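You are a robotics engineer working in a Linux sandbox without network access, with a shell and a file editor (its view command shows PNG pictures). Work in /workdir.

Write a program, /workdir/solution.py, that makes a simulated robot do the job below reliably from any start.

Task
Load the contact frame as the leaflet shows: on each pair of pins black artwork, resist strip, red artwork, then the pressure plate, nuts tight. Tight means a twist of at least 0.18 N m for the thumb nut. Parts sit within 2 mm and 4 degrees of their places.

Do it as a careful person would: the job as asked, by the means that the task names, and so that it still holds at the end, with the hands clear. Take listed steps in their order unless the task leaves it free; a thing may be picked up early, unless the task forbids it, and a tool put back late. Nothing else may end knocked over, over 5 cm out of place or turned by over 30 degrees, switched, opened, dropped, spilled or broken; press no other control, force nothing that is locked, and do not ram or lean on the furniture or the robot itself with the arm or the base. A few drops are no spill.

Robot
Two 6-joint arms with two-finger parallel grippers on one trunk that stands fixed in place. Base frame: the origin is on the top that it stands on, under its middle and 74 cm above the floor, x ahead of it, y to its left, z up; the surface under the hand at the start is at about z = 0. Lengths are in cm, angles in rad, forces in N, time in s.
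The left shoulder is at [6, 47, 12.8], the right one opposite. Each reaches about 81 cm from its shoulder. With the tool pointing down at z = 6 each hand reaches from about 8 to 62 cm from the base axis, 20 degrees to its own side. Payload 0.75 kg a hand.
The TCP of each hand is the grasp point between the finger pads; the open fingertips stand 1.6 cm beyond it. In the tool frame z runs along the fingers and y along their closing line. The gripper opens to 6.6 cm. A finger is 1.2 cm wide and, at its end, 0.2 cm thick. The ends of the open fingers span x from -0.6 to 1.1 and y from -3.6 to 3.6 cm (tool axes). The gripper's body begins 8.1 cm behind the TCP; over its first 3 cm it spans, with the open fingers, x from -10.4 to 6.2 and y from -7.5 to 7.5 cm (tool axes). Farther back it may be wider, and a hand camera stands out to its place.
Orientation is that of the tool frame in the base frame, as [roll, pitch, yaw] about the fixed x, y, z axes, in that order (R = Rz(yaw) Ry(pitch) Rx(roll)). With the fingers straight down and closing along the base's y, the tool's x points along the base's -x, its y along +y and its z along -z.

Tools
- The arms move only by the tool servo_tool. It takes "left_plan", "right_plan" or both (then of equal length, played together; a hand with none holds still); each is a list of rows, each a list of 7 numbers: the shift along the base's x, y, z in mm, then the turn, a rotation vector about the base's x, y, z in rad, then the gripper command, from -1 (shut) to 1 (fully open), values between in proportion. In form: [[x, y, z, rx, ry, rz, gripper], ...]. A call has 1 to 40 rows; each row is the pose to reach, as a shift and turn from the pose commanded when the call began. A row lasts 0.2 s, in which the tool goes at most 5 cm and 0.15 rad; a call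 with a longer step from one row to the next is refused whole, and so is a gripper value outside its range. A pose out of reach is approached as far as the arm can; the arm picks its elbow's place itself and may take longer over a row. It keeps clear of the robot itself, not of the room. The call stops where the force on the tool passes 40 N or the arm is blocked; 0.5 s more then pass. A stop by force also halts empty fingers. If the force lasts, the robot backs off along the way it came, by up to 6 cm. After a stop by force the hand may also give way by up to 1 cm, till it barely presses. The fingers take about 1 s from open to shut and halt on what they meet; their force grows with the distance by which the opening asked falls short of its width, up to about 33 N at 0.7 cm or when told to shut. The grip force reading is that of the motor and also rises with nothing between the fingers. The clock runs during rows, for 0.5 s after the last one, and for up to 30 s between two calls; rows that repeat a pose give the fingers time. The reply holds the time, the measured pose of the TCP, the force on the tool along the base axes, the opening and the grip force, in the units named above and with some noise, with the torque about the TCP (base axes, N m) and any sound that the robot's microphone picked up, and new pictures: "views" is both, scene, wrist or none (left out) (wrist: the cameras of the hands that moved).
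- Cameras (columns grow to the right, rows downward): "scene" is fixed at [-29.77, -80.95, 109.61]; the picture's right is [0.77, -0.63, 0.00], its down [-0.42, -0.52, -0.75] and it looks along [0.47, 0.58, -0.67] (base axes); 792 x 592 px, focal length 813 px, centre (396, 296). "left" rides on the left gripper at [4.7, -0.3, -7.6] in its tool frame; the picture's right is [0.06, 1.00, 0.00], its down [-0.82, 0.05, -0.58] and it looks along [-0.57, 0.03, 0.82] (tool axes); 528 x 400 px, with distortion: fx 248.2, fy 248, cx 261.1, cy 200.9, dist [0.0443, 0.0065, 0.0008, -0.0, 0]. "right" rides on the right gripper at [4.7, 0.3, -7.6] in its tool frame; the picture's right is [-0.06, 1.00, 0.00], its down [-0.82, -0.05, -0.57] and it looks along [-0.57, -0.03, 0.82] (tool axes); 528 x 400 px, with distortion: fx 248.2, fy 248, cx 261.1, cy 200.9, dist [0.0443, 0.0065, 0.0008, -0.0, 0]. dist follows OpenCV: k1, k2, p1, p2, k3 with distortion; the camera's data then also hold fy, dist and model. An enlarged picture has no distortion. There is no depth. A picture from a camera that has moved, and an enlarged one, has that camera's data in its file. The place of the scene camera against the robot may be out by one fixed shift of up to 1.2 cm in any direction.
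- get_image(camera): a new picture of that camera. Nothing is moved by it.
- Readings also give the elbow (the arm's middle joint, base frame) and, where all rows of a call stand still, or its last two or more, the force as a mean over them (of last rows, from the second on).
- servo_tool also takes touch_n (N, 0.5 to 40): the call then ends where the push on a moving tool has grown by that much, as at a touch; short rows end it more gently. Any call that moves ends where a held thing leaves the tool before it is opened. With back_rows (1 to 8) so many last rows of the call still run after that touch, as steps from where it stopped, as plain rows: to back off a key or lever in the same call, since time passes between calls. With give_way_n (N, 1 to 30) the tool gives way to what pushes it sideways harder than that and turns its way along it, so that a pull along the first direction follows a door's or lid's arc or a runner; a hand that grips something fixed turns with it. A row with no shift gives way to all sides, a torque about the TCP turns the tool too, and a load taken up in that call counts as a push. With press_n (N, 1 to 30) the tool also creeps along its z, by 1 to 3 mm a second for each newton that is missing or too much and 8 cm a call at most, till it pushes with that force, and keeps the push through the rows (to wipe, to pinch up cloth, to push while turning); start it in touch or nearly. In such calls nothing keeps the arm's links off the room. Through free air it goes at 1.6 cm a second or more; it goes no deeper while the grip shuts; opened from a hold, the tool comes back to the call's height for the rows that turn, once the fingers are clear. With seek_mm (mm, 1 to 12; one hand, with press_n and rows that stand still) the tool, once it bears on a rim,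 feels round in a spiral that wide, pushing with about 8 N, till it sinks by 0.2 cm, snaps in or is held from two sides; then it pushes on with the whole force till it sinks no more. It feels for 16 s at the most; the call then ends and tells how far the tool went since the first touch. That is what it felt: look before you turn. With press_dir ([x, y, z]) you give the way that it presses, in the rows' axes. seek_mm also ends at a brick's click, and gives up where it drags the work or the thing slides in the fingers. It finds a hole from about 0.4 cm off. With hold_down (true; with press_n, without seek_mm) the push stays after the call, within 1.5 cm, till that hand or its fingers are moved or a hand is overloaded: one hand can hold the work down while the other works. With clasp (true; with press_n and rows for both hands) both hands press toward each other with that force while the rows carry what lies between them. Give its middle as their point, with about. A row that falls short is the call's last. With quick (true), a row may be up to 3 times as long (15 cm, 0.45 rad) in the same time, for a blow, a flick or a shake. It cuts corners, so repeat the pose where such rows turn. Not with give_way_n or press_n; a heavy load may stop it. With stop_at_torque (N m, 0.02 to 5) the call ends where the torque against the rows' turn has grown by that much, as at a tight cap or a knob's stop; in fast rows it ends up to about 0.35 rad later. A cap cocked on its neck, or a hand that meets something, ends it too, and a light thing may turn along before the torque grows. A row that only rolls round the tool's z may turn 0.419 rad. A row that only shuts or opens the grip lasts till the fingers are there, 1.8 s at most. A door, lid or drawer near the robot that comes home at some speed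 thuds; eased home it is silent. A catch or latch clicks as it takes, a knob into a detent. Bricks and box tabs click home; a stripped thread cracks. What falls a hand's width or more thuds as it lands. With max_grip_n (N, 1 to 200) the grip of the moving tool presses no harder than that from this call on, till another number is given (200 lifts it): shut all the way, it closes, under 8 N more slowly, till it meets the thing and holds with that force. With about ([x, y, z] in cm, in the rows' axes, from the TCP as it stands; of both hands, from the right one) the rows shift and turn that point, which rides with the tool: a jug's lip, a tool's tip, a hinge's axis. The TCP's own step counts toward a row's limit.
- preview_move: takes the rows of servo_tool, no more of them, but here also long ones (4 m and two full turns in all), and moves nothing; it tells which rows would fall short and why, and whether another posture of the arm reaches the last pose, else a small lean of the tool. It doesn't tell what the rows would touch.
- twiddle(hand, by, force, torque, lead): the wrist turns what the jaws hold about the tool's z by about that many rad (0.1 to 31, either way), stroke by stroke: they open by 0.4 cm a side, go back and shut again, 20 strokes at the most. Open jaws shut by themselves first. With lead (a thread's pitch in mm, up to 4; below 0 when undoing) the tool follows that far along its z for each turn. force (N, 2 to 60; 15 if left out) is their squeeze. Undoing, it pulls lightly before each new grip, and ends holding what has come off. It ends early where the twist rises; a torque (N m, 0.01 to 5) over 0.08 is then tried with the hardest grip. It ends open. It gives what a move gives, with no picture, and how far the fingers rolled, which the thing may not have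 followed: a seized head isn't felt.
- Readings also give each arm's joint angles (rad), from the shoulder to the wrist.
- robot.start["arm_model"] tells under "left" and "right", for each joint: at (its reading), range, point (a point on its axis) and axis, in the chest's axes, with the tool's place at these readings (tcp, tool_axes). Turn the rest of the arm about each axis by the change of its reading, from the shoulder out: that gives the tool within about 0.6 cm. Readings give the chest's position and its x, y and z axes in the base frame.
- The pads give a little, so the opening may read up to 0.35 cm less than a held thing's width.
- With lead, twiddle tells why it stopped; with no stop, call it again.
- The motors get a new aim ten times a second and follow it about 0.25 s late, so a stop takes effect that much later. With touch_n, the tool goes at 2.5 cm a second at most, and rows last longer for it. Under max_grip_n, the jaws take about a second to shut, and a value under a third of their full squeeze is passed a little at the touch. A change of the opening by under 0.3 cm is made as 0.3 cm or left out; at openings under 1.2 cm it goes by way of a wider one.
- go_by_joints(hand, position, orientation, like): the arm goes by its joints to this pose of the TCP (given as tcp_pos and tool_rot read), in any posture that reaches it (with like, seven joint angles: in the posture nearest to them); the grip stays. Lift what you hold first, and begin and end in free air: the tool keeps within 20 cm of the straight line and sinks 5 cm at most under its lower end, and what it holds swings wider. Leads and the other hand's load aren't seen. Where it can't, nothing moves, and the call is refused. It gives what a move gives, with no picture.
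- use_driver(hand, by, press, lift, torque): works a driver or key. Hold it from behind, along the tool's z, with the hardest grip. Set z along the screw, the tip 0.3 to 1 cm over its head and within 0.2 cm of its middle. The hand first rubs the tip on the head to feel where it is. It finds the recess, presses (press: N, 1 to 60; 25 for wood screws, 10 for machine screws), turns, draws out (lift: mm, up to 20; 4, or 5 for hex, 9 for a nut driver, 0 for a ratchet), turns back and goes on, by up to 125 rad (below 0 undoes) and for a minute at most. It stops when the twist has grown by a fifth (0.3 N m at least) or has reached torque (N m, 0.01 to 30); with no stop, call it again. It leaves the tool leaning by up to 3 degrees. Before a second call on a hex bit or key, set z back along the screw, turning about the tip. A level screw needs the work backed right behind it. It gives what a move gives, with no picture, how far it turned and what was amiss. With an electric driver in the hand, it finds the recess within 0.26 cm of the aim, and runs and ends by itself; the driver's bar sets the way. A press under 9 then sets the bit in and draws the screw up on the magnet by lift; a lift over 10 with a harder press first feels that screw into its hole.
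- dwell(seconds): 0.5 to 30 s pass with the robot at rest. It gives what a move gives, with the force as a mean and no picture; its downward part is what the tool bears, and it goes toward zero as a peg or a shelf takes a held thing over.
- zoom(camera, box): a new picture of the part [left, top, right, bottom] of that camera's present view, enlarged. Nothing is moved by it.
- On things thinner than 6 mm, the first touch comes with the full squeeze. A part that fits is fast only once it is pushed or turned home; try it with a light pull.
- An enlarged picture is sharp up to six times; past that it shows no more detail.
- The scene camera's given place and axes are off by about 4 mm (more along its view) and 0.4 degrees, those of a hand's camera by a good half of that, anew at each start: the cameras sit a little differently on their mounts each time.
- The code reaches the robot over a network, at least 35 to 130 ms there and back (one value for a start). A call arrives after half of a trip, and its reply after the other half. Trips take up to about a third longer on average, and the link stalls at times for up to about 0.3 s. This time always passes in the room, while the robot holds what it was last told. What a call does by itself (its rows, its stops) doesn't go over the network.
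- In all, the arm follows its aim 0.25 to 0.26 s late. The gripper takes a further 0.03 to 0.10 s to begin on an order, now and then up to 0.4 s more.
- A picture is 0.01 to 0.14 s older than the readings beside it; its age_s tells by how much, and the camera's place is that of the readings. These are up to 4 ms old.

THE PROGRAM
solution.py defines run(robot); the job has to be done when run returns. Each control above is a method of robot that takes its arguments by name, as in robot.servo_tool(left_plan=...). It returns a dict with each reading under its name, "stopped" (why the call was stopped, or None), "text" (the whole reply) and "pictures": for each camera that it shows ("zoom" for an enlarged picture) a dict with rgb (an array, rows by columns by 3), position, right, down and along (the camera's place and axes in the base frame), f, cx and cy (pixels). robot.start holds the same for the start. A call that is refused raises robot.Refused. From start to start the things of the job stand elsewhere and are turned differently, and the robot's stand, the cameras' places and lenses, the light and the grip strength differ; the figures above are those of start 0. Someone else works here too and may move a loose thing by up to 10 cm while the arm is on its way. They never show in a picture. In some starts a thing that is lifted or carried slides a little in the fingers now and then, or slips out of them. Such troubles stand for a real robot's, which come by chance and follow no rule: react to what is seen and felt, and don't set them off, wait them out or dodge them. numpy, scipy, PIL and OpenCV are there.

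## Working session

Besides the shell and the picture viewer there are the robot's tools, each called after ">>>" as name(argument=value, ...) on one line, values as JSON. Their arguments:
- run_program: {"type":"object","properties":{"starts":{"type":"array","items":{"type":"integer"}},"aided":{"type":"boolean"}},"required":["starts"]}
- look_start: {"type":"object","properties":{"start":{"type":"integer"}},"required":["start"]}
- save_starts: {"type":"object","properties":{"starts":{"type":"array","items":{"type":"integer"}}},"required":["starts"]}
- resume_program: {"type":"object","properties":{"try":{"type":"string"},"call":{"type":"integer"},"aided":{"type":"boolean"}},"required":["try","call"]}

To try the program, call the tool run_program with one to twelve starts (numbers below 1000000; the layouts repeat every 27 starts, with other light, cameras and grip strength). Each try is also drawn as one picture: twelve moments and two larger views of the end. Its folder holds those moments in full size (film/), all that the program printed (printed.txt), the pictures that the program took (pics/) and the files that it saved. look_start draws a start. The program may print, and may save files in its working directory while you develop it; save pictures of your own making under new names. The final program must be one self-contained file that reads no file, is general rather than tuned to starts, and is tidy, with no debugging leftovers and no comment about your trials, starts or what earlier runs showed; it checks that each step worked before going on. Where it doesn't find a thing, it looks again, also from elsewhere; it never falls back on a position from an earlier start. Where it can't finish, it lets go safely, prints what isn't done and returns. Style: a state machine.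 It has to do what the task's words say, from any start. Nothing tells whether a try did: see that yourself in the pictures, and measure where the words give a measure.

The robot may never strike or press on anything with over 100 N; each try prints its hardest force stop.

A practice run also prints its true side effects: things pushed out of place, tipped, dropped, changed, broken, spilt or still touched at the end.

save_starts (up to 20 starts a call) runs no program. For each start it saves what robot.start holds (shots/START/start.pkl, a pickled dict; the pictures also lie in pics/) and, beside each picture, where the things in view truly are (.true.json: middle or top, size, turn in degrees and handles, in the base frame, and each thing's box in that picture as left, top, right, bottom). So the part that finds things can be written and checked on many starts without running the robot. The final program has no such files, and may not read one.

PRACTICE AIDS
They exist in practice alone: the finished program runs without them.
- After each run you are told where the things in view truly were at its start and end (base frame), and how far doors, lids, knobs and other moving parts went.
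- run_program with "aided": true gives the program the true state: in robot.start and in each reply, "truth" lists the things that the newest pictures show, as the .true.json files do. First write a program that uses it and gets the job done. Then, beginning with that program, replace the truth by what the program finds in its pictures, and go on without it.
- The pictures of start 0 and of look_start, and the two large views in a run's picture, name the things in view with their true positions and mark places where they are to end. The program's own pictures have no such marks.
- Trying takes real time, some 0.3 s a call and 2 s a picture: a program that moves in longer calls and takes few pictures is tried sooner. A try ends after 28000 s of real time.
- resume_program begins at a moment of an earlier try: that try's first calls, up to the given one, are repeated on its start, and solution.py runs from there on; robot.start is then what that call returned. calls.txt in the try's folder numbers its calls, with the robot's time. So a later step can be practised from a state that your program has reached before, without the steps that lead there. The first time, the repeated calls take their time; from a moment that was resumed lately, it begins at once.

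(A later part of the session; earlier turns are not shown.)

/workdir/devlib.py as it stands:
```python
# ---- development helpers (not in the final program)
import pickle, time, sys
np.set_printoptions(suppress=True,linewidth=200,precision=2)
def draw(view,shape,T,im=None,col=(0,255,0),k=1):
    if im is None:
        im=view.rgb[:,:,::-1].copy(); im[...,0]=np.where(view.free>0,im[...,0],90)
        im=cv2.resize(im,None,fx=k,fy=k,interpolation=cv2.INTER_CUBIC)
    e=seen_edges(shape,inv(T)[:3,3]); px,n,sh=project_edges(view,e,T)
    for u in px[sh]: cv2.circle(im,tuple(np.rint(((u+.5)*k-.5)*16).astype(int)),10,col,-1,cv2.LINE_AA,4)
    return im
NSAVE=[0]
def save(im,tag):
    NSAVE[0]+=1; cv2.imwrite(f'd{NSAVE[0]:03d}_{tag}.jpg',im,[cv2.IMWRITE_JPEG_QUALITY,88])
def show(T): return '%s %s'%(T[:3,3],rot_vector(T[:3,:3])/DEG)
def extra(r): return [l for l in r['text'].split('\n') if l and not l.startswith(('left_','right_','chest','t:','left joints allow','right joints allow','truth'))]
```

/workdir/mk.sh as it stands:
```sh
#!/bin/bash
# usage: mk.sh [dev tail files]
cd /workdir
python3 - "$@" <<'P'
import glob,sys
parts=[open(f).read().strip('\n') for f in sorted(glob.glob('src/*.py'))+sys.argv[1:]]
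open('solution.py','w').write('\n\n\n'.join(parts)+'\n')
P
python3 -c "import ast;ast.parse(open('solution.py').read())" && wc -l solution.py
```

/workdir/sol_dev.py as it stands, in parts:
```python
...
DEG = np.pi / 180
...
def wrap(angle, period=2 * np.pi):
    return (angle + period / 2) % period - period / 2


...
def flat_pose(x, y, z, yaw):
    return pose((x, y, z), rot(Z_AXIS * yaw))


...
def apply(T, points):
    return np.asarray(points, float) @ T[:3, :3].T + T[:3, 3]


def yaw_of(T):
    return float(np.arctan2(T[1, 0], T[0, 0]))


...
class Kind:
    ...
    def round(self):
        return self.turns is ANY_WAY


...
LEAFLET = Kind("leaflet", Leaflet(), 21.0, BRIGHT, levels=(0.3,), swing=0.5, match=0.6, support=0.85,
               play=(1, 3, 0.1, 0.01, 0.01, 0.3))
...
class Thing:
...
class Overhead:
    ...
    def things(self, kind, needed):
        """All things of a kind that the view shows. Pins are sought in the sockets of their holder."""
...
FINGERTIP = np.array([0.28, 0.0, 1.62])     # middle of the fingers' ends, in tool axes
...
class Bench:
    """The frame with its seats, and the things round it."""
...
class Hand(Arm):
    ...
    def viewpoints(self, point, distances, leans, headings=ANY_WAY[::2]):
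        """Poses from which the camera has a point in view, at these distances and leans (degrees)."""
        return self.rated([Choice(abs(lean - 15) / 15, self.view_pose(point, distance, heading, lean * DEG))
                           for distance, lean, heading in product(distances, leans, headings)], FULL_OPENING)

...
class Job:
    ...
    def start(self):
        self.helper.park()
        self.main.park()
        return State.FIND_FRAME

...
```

>>> run_program(starts=[263,238,252,290], aided=true)

```text
start 263: the program ran to its end; ended at 245 s after 143 calls; force stops 0; side effects: none; picture: runs/109_start263/film.png
truly, at the start (base frame, cm): register pin middle [25.8, 48.1, 2.1], turned 90.0 degrees; register pin middle [25.8, 44.1, 2.1], turned 90.0 degrees; register pin middle [25.8, 40.1, 2.1], turned 90.0 degrees; register pin middle [25.8, 36.1, 2.1], turned 90.0 degrees; bottom artwork middle [33.0, 46.0, 1.6], turned -3.0 degrees; resist strip middle [49.0, 45.2, 1.5], turned -3.0 degrees; top artwork middle [41.0, 45.6, 1.6], turned -3.0 degrees; bottom artwork middle [39.9, -3.7, 1.6], turned 5.0 degrees; resist strip middle [31.9, -4.3, 1.5], turned 5.0 degrees; top artwork middle [47.9, -3.0, 1.6], turned 5.0 degrees; pressure plate middle [47.5, 21.5, 1.7], turned -90.0 degrees; thumb nut middle [50.3, -13.7, 0.8], turned -163.0 degrees; thumb nut middle [8.2, 9.1, 0.8], turned -83.0 degrees; artwork rest middle [39.9, -3.7, 0.7], turned -85.0 degrees; contact frame base middle [31.0, 19.0, 2.7], turned -90.0 degrees; register pin holder middle [25.8, 42.1, 0.7], turned -90.0 degrees
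truly, at the end (base frame, cm): register pin middle [25.8, 48.1, 2.1], turned 90.0 degrees; register pin middle [25.8, 44.1, 2.1], turned 90.0 degrees; register pin middle [25.8, 40.1, 2.1], turned 90.0 degrees; register pin middle [25.8, 36.1, 2.1], turned 90.0 degrees; bottom artwork middle [33.0, 46.0, 1.6], turned -3.0 degrees; resist strip middle [49.0, 45.2, 1.5], turned -3.0 degrees; top artwork middle [41.0, 45.6, 1.6], turned -3.0 degrees; bottom artwork middle [39.9, -3.7, 1.6], turned 5.0 degrees; resist strip middle [31.9, -4.3, 1.5], turned 5.0 degrees; top artwork middle [47.9, -3.0, 1.6], turned 5.0 degrees; pressure plate middle [47.5, 21.5, 1.7], turned -90.0 degrees; thumb nut middle [8.2, 9.1, 0.8], turned -83.0 degrees; register pin holder middle [25.8, 42.1, 0.7], turned -90.0 degrees; artwork rest middle [41.0, 45.6, 0.7], turned -93.0 degrees; spacer sleeve middle [30.5, -33.0, 1.6], turned 90.0 degrees; spacer sleeve middle [36.5, -33.0, 1.6], turned 90.0 degrees

start 238: the program ran to its end; ended at 160 s after 103 calls; force stops 0; side effects: none; picture: runs/109_start238/film.png
truly, at the start (base frame, cm): register pin middle [17.9, 41.0, 2.1], turned 70.0 degrees; register pin middle [16.6, 37.2, 2.1], turned 70.0 degrees; register pin middle [15.2, 33.5, 2.1], turned 70.0 degrees; register pin middle [13.8, 29.7, 2.1], turned 70.0 degrees; bottom artwork middle [32.8, 41.6, 1.6], turned 13.0 degrees; resist strip middle [48.4, 45.1, 1.5], turned 13.0 degrees; top artwork middle [40.6, 43.4, 1.6], turned 13.0 degrees; bottom artwork middle [47.9, -6.1, 1.6], turned 16.0 degrees; resist strip middle [40.3, -8.3, 1.5], turned 16.0 degrees; top artwork middle [55.6, -3.9, 1.6], turned 16.0 degrees; pressure plate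 middle [47.3, 22.0, 1.7], turned -85.0 degrees; thumb nut middle [21.7, -11.6, 0.8], turned 108.0 degrees; thumb nut middle [16.5, 23.8, 0.8], turned 128.0 degrees; leaflet middle [59.9, -51.0, 13.3], turned -90.0 degrees; spacer sleeve middle [42.5, -33.0, 1.6], turned 90.0 degrees; spacer sleeve middle [36.5, -33.0, 1.6], turned 90.0 degrees
truly, at the end (base frame, cm): register pin middle [17.9, 41.0, 2.1], turned 70.0 degrees; register pin middle [16.6, 37.2, 2.1], turned 70.0 degrees; register pin middle [15.2, 33.5, 2.1], turned 70.0 degrees; register pin middle [13.8, 29.7, 2.1], turned 70.0 degrees; bottom artwork middle [32.8, 41.6, 1.6], turned 13.0 degrees; resist strip middle [48.4, 45.1, 1.5], turned 13.0 degrees; top artwork middle [40.6, 43.4, 1.6], turned 13.0 degrees; bottom artwork middle [47.9, -6.1, 1.6], turned 16.0 degrees; resist strip middle [40.3, -8.3, 1.5], turned 16.0 degrees; top artwork middle [55.6, -3.9, 1.6], turned 16.0 degrees; pressure plate middle [47.3, 22.0, 1.7], turned -85.0 degrees; thumb nut middle [21.7, -11.6, 0.8], turned 108.0 degrees; thumb nut middle [16.5, 23.8, 0.8], turned 128.0 degrees; spacer sleeve middle [30.5, -33.0, 1.6], turned 90.0 degrees; spacer sleeve middle [36.5, -33.0, 1.6], turned 90.0 degrees; contact frame base middle [31.0, 19.0, 2.7], turned -90.0 degrees

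start 252: the program ran to its end; ended at 144 s after 80 calls; force stops 0; side effects: none; picture: runs/109_start252/film.png
truly, at the start (base frame, cm): register pin middle [25.0, 50.9, 2.1], turned 77.0 degrees; register pin middle [24.1, 47.0, 2.1], turned 77.0 degrees; register pin middle [23.2, 43.1, 2.1], turned 77.0 degrees; register pin middle [22.3, 39.2, 2.1], turned 77.0 degrees; bottom artwork middle [34.3, 44.6, 1.6], turned 5.0 degrees; resist strip middle [50.3, 45.9, 1.5], turned 5.0 degrees; top artwork middle [42.3, 45.2, 1.6], turned 5.0 degrees; bottom artwork middle [45.5, -7.5, 1.6], turned -10.0 degrees; resist strip middle [37.7, -6.1, 1.5], turned -10.0 degrees; top artwork middle [53.4, -8.9, 1.6], turned -10.0 degrees; pressure plate middle [47.8, 19.6, 1.7], turned -90.0 degrees; thumb nut middle [13.8, 15.2, 0.8], turned 44.0 degrees; thumb nut middle [24.5, -0.1, 0.8], turned -151.0 degrees; leaflet middle [59.9, -51.0, 13.3], turned -90.0 degrees; spacer sleeve middle [42.5, -33.0, 1.6], turned 90.0 degrees; spacer sleeve middle [36.5, -33.0, 1.6], turned 90.0 degrees
truly, at the end (base frame, cm): register pin middle [25.0, 50.9, 2.1], turned 77.0 degrees; register pin middle [24.1, 47.0, 2.1], turned 77.0 degrees; register pin middle [23.2, 43.1, 2.1], turned 77.0 degrees; register pin middle [22.3, 39.2, 2.1], turned 77.0 degrees; bottom artwork middle [34.3, 44.6, 1.6], turned 5.0 degrees; resist strip middle [50.3, 45.9, 1.5], turned 5.0 degrees; top artwork middle [42.3, 45.2, 1.6], turned 5.0 degrees; bottom artwork middle [45.5, -7.5, 1.6], turned -10.0 degrees; resist strip middle [37.7, -6.1, 1.5], turned -10.0 degrees; top artwork middle [53.4, -8.9, 1.6], turned -10.0 degrees; pressure plate middle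 [47.8, 19.6, 1.7], turned -90.0 degrees; thumb nut middle [13.8, 15.2, 0.8], turned 44.0 degrees; thumb nut middle [24.5, -0.1, 0.8], turned -151.0 degrees; register pin holder middle [23.6, 45.0, 0.7], turned -103.0 degrees; artwork rest middle [42.3, 45.2, 0.7], turned -85.0 degrees; spacer sleeve middle [30.5, -33.0, 1.6], turned 90.0 degrees

start 290: the program ran to its end; ended at 144 s after 83 calls; force stops 0; side effects: none; picture: runs/109_start290/film.png
truly, at the start (base frame, cm): register pin middle [25.8, 48.1, 2.1], turned 90.0 degrees; register pin middle [25.8, 44.1, 2.1], turned 90.0 degrees; register pin middle [25.8, 40.1, 2.1], turned 90.0 degrees; register pin middle [25.8, 36.1, 2.1], turned 90.0 degrees; bottom artwork middle [33.0, 46.0, 1.6], turned -3.0 degrees; resist strip middle [49.0, 45.2, 1.5], turned -3.0 degrees; top artwork middle [41.0, 45.6, 1.6], turned -3.0 degrees; bottom artwork middle [39.9, -3.7, 1.6], turned 5.0 degrees; resist strip middle [31.9, -4.3, 1.5], turned 5.0 degrees; top artwork middle [47.9, -3.0, 1.6], turned 5.0 degrees; pressure plate middle [47.5, 21.5, 1.7], turned -90.0 degrees; thumb nut middle [50.3, -13.7, 0.8], turned -163.0 degrees; thumb nut middle [8.2, 9.1, 0.8], turned -83.0 degrees; leaflet middle [59.9, -51.0, 13.3], turned -90.0 degrees; spacer sleeve middle [42.5, -33.0, 1.6], turned 90.0 degrees; spacer sleeve middle [36.5, -33.0, 1.6], turned 90.0 degrees
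truly, at the end (base frame, cm): register pin middle [25.8, 48.1, 2.1], turned 90.0 degrees; register pin middle [25.8, 44.1, 2.1], turned 90.0 degrees; register pin middle [25.8, 40.1, 2.1], turned 90.0 degrees; register pin middle [25.8, 36.1, 2.1], turned 90.0 degrees; bottom artwork middle [33.0, 46.0, 1.6], turned -3.0 degrees; resist strip middle [49.0, 45.2, 1.5], turned -3.0 degrees; top artwork middle [41.0, 45.6, 1.6], turned -3.0 degrees; bottom artwork middle [39.9, -3.7, 1.6], turned 5.0 degrees; resist strip middle [31.9, -4.3, 1.5], turned 5.0 degrees; top artwork middle [47.9, -3.0, 1.6], turned 5.0 degrees; pressure plate middle [47.5, 21.5, 1.7], turned -90.0 degrees; thumb nut middle [50.3, -13.7, 0.8], turned -163.0 degrees; thumb nut middle [8.2, 9.1, 0.8], turned -83.0 degrees; spacer sleeve middle [30.5, -33.0, 1.6], turned 90.0 degrees; spacer sleeve middle [36.5, -33.0, 1.6], turned 90.0 degrees; spacer sleeve middle [24.5, -33.0, 1.6], turned 90.0 degrees
```

```bash
cd /workdir && tail -3 runs/109_start290/log.txt | cut -c1-200; ./mk.sh devlib.py && cp solution.py sol_dev.py && cat > /tmp/e.py <<'E'
from sol_dev import *
class R:
    def __init__(s,st): s.start=st
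st=pickle.load(open('shots/0/start.pkl','rb')); b=Bench(); b.frame.T=flat_pose(31,19,0,0)
b.things.append(Thing(LEAFLET,flat_pose(55,22,0,0)))
for side in ('left','right'):
  h=Hand(R(st),side,b)
  for p in ((50,-30,0),(48,-24,0),(45,-20,0),(50,-45,0)):
    for d in (32,40,50):
        c=h.viewpoints(np.array(p,float),(d,),(-35,-25,-10,5,15))
        print(side,p,d,len(c),[(round(x.cost,1),apply(x.T,FINGERTIP).round(0).tolist(),round(wrap(yaw_of(x.T)+np.pi)/DEG),round(np.arcsin(x.T[2,0])/DEG)) for x in c[:3]])
E
PYTHONPATH=.:$PYTHONPATH python3 /tmp/e.py
```

```text
[83]    pin colour True [218. 122.  72.] 245.0 d132
[83]    pin colour True [213. 120.  70.] 245.0 d129
[83]    things pin holder(24.7,39.5,0.00|-90) register pin(24.7,45.5,0.40|-90) register pin(24.7,41.5,0.40|-90) register pin(24.7,37.5,0.40|-90) register pin(24.7,33.5,0.40|-90)
2102 solution.py
left (50, -30, 0) 32 0 []
left (50, -30, 0) 40 0 []
left (50, -30, 0) 50 1 [(np.float64(3.3), [34.0, -3.0, 25.0], -60, -35)]
left (48, -24, 0) 32 1 [(np.float64(3.7), [39.0, -10.0, 14.0], -60, -35)]
left (48, -24, 0) 40 1 [(np.float64(3.3), [36.0, -4.0, 19.0], -60, -35)]
left (48, -24, 0) 50 2 [(np.float64(3.3), [32.0, 3.0, 25.0], -60, -35), (np.float64(5.6), [47.0, 7.0, 25.0], -90, -35)]
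left (45, -20, 0) 32 2 [(np.float64(3.3), [36.0, -6.0, 14.0], -60, -35), (np.float64(4.3), [45.0, -3.0, 14.0], -90, -35)]
left (45, -20, 0) 40 3 [(np.float64(3.3), [33.0, -0.0, 19.0], -60, -35), (np.float64(3.5), [44.0, 3.0, 19.0], -90, -35), (np.float64(3.8), [35.0, -3.0, 23.0], -60, -25)]
left (45, -20, 0) 50 3 [(np.float64(3.1), [31.0, 2.0, 30.0], -60, -25), (np.float64(3.3), [29.0, 7.0, 25.0], -60, -35), (np.float64(3.5), [44.0, 11.0, 25.0], -90, -35)]
left (50, -45, 0) 32 0 []
left (50, -45, 0) 40 0 []
left (50, -45, 0) 50 0 []
right (50, -30, 0) 32 37 [(np.float64(0.3), [50.0, -30.0, 22.0], 120, 15), (np.float64(0.4), [50.0, -30.0, 22.0], -90, 15), (np.float64(0.4), [50.0, -30.0, 22.0], 150, 15)]
right (50, -30, 0) 40 17 [(np.float64(1.4), [51.0, -31.0, 30.0], -180, 15), (np.float64(1.7), [38.0, -36.0, 27.0], 30, -10), (np.float64(1.8), [37.0, -29.0, 27.0], 0, -10)]
right (50, -30, 0) 50 9 [(np.float64(2.0), [34.0, -38.0, 36.0], 30, -10), (np.float64(2.5), [32.0, -29.0, 36.0], 0, -10), (np.float64(2.8), [27.0, -43.0, 30.0], 30, -25)]
right (48, -24, 0) 32 36 [(np.float64(0.4), [48.0, -24.0, 22.0], -90, 15), (np.float64(0.4), [48.0, -24.0, 22.0], 150, 15), (np.float64(0.5), [48.0, -24.0, 22.0], -120, 15)]
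right (48, -24, 0) 40 15 [(np.float64(1.7), [36.0, -30.0, 27.0], 30, -10), (np.float64(1.8), [35.0, -23.0, 27.0], 0, -10), (np.float64(1.8), [41.0, -35.0, 27.0], 60, -10)]
right (48, -24, 0) 50 9 [(np.float64(1.9), [32.0, -32.0, 36.0], 30, -10), (np.float64(2.7), [25.0, -37.0, 30.0], 30, -25), (np.float64(2.9), [34.0, -47.0, 30.0], 60, -25)]
right (45, -20, 0) 32 36 [(np.float64(0.4), [45.0, -20.0, 22.0], 150, 15), (np.float64(0.4), [45.0, -20.0, 22.0], -90, 15), (np.float64(0.5), [45.0, -20.0, 22.0], -180, 15)]
right (45, -20, 0) 40 15 [(np.float64(1.7), [33.0, -26.0, 27.0], 30, -10), (np.float64(1.8), [38.0, -31.0, 27.0], 60, -10), (np.float64(1.8), [32.0, -19.0, 27.0], 0, -10)]
right (45, -20, 0) 50 8 [(np.float64(2.0), [29.0, -28.0, 36.0], 30, -10), (np.float64(2.7), [35.0, -35.0, 36.0], 60, -10), (np.float64(2.7), [22.0, -33.0, 30.0], 30, -25)]
right (50, -45, 0) 32 40 [(np.float64(0.3), [50.0, -45.0, 22.0], 90, 15), (np.float64(0.3), [50.0, -45.0, 22.0], -90, 15), (np.float64(0.4), [50.0, -45.0, 22.0], 120, 15)]
right (50, -45, 0) 40 19 [(np.float64(0.5), [50.0, -46.0, 30.0], 150, 15), (np.float64(0.6), [51.0, -45.0, 30.0], -150, 15), (np.float64(0.9), [50.0, -46.0, 30.0], 120, 15)]
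right (50, -45, 0) 50 10 [(np.float64(2.0), [32.0, -44.0, 36.0], 0, -10), (np.float64(2.7), [34.0, -53.0, 36.0], 30, -10), (np.float64(2.7), [24.0, -44.0, 30.0], 0, -25)]
```

```bash
cd /workdir && wc -l src/*.py && cat x_leaf.py && cat mk.sh
```

```text
   90 src/10_geom.py
  287 src/20_edges.py
  125 src/30_shapes.py
  109 src/33_kinds.py
  142 src/35_search.py
  441 src/40_arm.py
  139 src/50_bench.py
  434 src/60_hand.py
  304 src/70_job.py
 2071 total
# ---- neighbour leaflet (development only)
def run(robot):
    j=Job(Counting(robot)); j.start(); j.find_frame(); j.calibrate(); j.survey()
    g=j.bench.frame.at-(31,19,0); h=j.main
    for point,dist,leans,heads in (((50,-35,0),50,(-25,-10),[-np.pi/3]),((50,-35,0),50,(-25,-10),[-np.pi/2]),((50,-30,0),42,(-25,-10,5),ANY_WAY[::2])):
        for view in h.views_of(np.array(point,float),dist,leans,headings=heads):
            t0=time.process_time()
            fits=Overhead(view,h.camera,np.array([50.,-40,0]),35).find(Thing(LEAFLET,np.eye(4)),shown=0.3)
            print(hl(h.tool),[('%s yaw%.1f s%.2f v%.2f sp%.2f'%(((h.camera@f.T)[:3,3]-g).round(1),yaw_of(h.camera@f.T)/DEG,f.support,f.shown,f.spread)) for f in fits],'%.1fs'%(time.process_time()-t0))
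            im=view.rgb[:,:,::-1].copy()
            for f in fits: im=draw(view,LEAFLET.shape,f.T,im)
            save(im,'leaf')
#!/bin/bash
# usage: mk.sh [dev tail files]
cd /workdir
python3 - "$@" <<'P'
import glob,sys
parts=[open(f).read().strip('\n') for f in sorted(glob.glob('src/*.py'))+sys.argv[1:]]
open('solution.py','w').write('\n\n\n'.join(parts)+'\n')
P
python3 -c "import ast;ast.parse(open('solution.py').read())" && wc -l solution.py
```

```bash
cd /workdir && cat src/70_job.py
```

```text
# ---------------------------------------------------------------------------
# The job, as a state machine
# ---------------------------------------------------------------------------


class State(Enum):
    START = auto()
    FIND_FRAME = auto()
    CALIBRATE = auto()
    SURVEY = auto()
    NEXT_STEP = auto()
    FIND_PART = auto()
    PICK = auto()
    DRAW_HOLDER = auto()
    SLIDE_OUT = auto()
    LAY_DOWN = auto()
    PLACE = auto()
    CHECK = auto()
    SCREW = auto()
    INSPECT = auto()
    RECOVER = auto()
    GIVE_UP = auto()
    LEAVE = auto()
    DONE = auto()


class Job:
    TROUBLES_PER_STEP = 10
    SLIDES_PER_STEP = 3     # how often a strip may be slid out of a tight spot
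    AWKWARD = 3.5           # the cost above which a grasp is left to the other hand

    def __init__(self, robot):
        self.robot, self.bench = robot, Bench()
        self.main, self.helper = (Hand(robot, side, self.bench) for side in ("left", "right"))
        self.hand = self.main           # the hand that is at work; the other one is parked
        self.seat = None                # the seat that is being filled
        self.part = None                # the loose part that is meant for it
        self.last_seen = None           # where a part that has gone missing was
        self.frame_known = False
        self.draws_left = 2             # how often the pin holder may still be drawn out by 2 cm
        self.slides_left = self.SLIDES_PER_STEP
        first, second = self.bench.seats[-2:]
        # A nut tightened alone would tip the plate, so the first is only run down before the second is tight.
        self.screwing = [(first, 0.07)] + [(seat, None) for seat in (second, first, second, first, second)]
        self.trouble, self.troubles = None, 0
        self.faults = []

    def run(self):
        state = State.START
        while state is not State.DONE:
            try:
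                state = getattr(self, state.name.lower())()
            except Exception as trouble:    # whatever it was, the hand has to get clear of the work
                print(f"{state.name}: {trouble}")
                self.trouble, self.troubles = trouble, self.troubles + 1
                state = {State.GIVE_UP: State.LEAVE, State.LEAVE: State.DONE}.get(state, State.RECOVER)
                if state is State.RECOVER and self.troubles > self.TROUBLES_PER_STEP:
                    state = State.GIVE_UP
        self.report()

    # ----- helpers

    def use(self, hand):
        if hand is not self.hand:
            self.hand.park()
            self.hand = hand
        return hand

    def from_shoulder(self, thing):
        return norm((thing.at - self.main.chain.shoulder)[:2])

    def from_seat(self, thing):
        return norm((thing.at - self.bench.seated(self.seat).at)[:2])

    def scene_view(self):
        view = View(self.robot.get_image(camera="scene")["pictures"]["scene"])
        return view, view.read_pose

    def take_stock(self, view, camera, doubt=0.0):
        """Notes whatever a view shows of the things that are lacking."""
        bench = self.bench
        overhead = Overhead(view, camera, bench.frame.at, 40, askew=self.troubles > 0)
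        if self.troubles and not doubt:     # a trouble may have shifted the frame
            for fit in overhead.find(bench.frame)[:1]:
                found = at_rest(FRAME, camera, fit)
                if norm(pose_gap(bench.frame.T, found) * (1, 1, 0, 0, 0, 10)) > 0.5:
                    bench.frame.T = found
        finds = [thing for kind in bench.lacking() for thing in overhead.things(kind, bench.needed(kind))]
        for thing in finds:
            thing.spread += doubt
        bench.note_finds(finds)

    def search(self, kinds, near, looks):
        """Looks over the bench, from near a place outward, till none of these kinds is lacking."""
        for k, sight in enumerate(self.use(self.main).lookouts(near, self.bench.frame.at, looks)):
            self.take_stock(*sight)
            if k % 6 == 5:
                self.take_stock(*self.scene_view(), doubt=1.0)
            if not set(kinds) & set(self.bench.lacking()):
                break

    # ----- states

    def start(self):
        self.helper.park()
        self.main.park()
        return State.FIND_FRAME

    def find_frame(self):
        frame, middle = self.bench.frame, np.array([32.0, 0.0, 0.0])
        near = frame.at if self.main.calibrated else middle + (0, 15, 0)
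        views = self.use(self.main).lookouts(near, middle, 3)
        for view, camera in views if self.main.calibrated else chain([self.scene_view()], views):
            fits = Overhead(view, camera, middle, 42).find(frame, shown=0.3 if self.hand.load else 0.5)
            if fits:
                frame.T = at_rest(FRAME, camera, fits[0])
                self.frame_known = True
                return State.NEXT_STEP if self.main.calibrated else State.CALIBRATE
        raise Trouble("the contact frame is nowhere to be seen")

    def calibrate(self):
        self.main.calibrate(self.bench.frame, 10, leans=(-25, -8, 10, 28))
        self.helper.calibration.adopt_origin(self.main.calibration)
        return State.SURVEY

    def survey(self):
        """Looks for everything once, beginning with the far side, where the leaflet stands in the hand's way."""
        middle = self.bench.frame.at
        for view in self.main.views_of(middle + (20, 0, 0), 32, (15, 30), headings=[np.pi]):
            self.take_stock(view, self.main.camera)
        self.search(self.bench.lacking(), middle, 1)
        return State.NEXT_STEP

    def next_step(self):
        self.main.variety = self.helper.variety = 0.4 * max(self.troubles - 1, 0)
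        if self.hand.load:
            return State.PLACE if self.hand is self.main else State.LAY_DOWN
        self.seat = next((seat for seat in self.bench.seats if not seat.filled), None)
        if self.seat:
            return State.FIND_PART
        return State.SCREW if self.screwing else State.INSPECT

    def find_part(self):
        kind = self.seat.kind
        if self.last_seen is not None or not self.bench.loose(kind):
            self.search([kind], self.bench.frame.at if self.last_seen is None else self.last_seen, 3)
            self.last_seen = None
            if self.seat.tried and kind in self.bench.lacking(np.inf):
                return State.CHECK
        if not self.bench.loose(kind):
            raise Trouble(f"no {kind.name} is to be seen")
        self.part = min(self.bench.loose(kind), key=self.from_shoulder if kind is PIN else self.from_seat)
        return State.PICK

    def pick(self):
        """The main hand takes the part; where that is awkward or impossible, the helper does."""
        part, hand = self.part, self.use(self.main)
        grasp = hand.first_allowed(hand.grasps(part))
        cramped = part.kind is PIN and self.from_shoulder(part) < 16 and (grasp is None or self.troubles)
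        if cramped and self.draws_left and len(self.bench.loose(PIN)) > 1:
            return State.DRAW_HOLDER
        awkward = grasp is None or grasp.cost > self.AWKWARD
        by_frame = norm(part.at - self.bench.frame.at) < 17
        stuck = grasp is None or self.troubles > (0 if awkward else 3)
        if part.kind in STRIPS and by_frame and stuck and self.slides_left:
            return State.SLIDE_OUT
        if awkward:
            other = next(iter(self.helper.grasps(part)), None)
            if other and (grasp is None or other.cost + 1 < grasp.cost):
                hand = self.use(self.helper)
                if not hand.calibrated:
                    hand.calibrate(part, 7, leans=(-8, 10, 28, 40))
                grasp = hand.first_allowed(hand.grasps(part))
        if grasp is None:
            raise Trouble(f"the {part.kind.name} at {part.at.round(1)} cannot be reached")
        self.use(hand).pick(part, grasp.meaning)
        self.part = None
        return State.NEXT_STEP

    def draw_holder(self):
        """Draws the holder away from the arm's own base by another pin, to make room round the one that is wanted."""
        hand, bench = self.main, self.bench
        way = 2 * unit((self.part.at - hand.chain.shoulder) * (1, 1, 0))
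        self.draws_left -= 1
        for pin in sorted(bench.loose(PIN), key=lambda pin: norm(pin.at - self.part.at))[1:]:
            grasp = hand.first_allowed(hand.grasps(pin))
            if grasp:
                hand.drag(pin, grasp.meaning, way)
                break
        bench.doubt(self.part)
        self.last_seen, self.part, self.troubles = self.part.at * (1, 1, 0), None, 0
        return State.NEXT_STEP

    def slide_out(self):
        """Slides a strip that has fallen on or against the frame till one end of it stands free."""
        part, hand = self.part, self.main
        self.bench.doubt(part)
        self.slides_left -= 1

        def room_at_end(length):
            end = [(share * length, y, 0.5) for share, y in product((1.4, 1.8), (-3.5, 0, 3.5))]
            return self.bench.gaps(apply(part.T, end)).min()

        length = max((-8, 8), key=room_at_end)
        hand.slide(part, length)
        self.last_seen, self.part, self.troubles = apply(part.T, (length, 0, 0)) * (1, 1, 0), None, 1
        return State.NEXT_STEP

    def lay_down(self):
        """The hand at work lays its load where the main hand can take it with ease."""
        hand, kind = self.hand, self.hand.load.kind
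        for T in self.bench.free_places(kind, hand.tool[:3, 3]):
            choice = hand.best_turn(T, 0.5)
            if choice and choice.cost < self.AWKWARD and any(
                    grasp.cost < self.AWKWARD - 1 for grasp in self.main.grasps(Thing(kind, T))):
                hand.set_down(T @ choice.meaning)
                self.troubles += 1
                return State.NEXT_STEP
        raise Trouble(f"there is no place to lay the {kind.name} down")

    def place(self):
        self.main.insert(self.seat)
        return State.CHECK

    def check(self):
        """Looks whether the part has come to sit in its place; in doubt, also from other sides."""
        seat, hand = self.seat, self.main
        place = self.bench.seated(seat).at
        rest = seat.let_go if seat.kind is NUT else 0.0
        seat.tried = True
        if not any(hand.sees_seated(seat, rest, view) for view in chain([hand.see()], hand.views_of_seat(seat))):
            self.last_seen = place if self.last_seen is None else self.last_seen
            raise Trouble(f"the {seat.kind.name} is not in its place")
        seat.filled, self.last_seen, self.troubles, self.slides_left = True, None, 0, self.SLIDES_PER_STEP
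        return State.NEXT_STEP

    def screw(self):
        """Works on the nuts in turn, till both are amply tight and the one tried last has hardly moved."""
        self.main.sight_frame()
        stroke = self.main.screw(*self.screwing[0])
        tight = all(seat.twist > AMPLE_TWIST for seat in self.bench.seats[-2:])
        self.screwing = [] if tight and stroke < 1.0 and len(self.screwing) <= 3 else self.screwing[1:]
        self.troubles = 0
        return State.NEXT_STEP

    def inspect(self):
        """A last look at the plate and at both nuts on it."""
        hand = self.main
        hand.sight_frame()
        for seat in self.bench.seats[-3:]:
            if not any(hand.sees_seated(seat, 0.0, view) for view in hand.views_of_seat(seat)):
                self.faults.append(f"the {seat.kind.name} is not seen seated at the end")
        return State.LEAVE

    def recover(self):
        """Gets the hand clear, and drops every belief that the trouble has put in doubt."""
        hand, trouble, at_seat = self.hand, self.trouble, False
        hand.call("dwell", seconds=1.0)
        if hand.load and not hand.holds(hand.load.kind):
            self.last_seen, hand.load = (hand.tool @ hand.load.T)[:3, 3] * (1, 1, 0), None
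            at_seat = hand is self.main and norm((self.bench.seated(self.seat).at - self.last_seen)[:2]) < 2
        if not hand.load and hand.grip == -1:
            hand.set_fingers(min(hand.opening + 1.5, FULL_OPENING))
        if apply(hand.tool, FINGERTIP)[2] < TRAVEL_HEIGHT - 3:
            hand.go(hand.lifted(hand.tool, 3), touching=True)
        if self.part:
            self.last_seen = self.part.at * (1, 1, 0)
            self.bench.doubt(self.part)
            self.part = None
        if isinstance(trouble, NotSeen) and trouble.thing is self.bench.frame:
            self.frame_known = False
        if not self.frame_known:
            return State.FIND_FRAME if self.main.calibrated else State.START
        if not self.main.calibrated:
            return State.CALIBRATE
        if isinstance(trouble, BadHold) and hand.load and hand.load.kind is not PIN:
            return State.LAY_DOWN
        return State.CHECK if at_seat else State.NEXT_STEP

    def give_up(self):
        hand = self.hand
        if hand.load:
            for T in self.bench.free_places(hand.load.kind, hand.tool[:3, 3]):
                choice = hand.best_turn(T, 0.5)
                if choice:
                    hand.set_down(T @ choice.meaning)
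                    break
        return State.LEAVE

    def leave(self):
        self.hand.park()
        return State.DONE

    def report(self):
        seats = self.bench.seats
        left = [f"a {seat.kind.name} is not in its place" for seat in seats if not seat.filled]
        left += [f"a thumb nut was felt to hold only {seat.twist:.2f} N m"
                 for seat in seats[-2:] if seat.filled and seat.twist < TIGHT_TWIST]
        left = list(dict.fromkeys(left + self.faults))
        print("Not done: " + "; ".join(left) + "." if left else "The contact frame is loaded and its nuts are tight.")


def run(robot):
    Job(robot).run()
```

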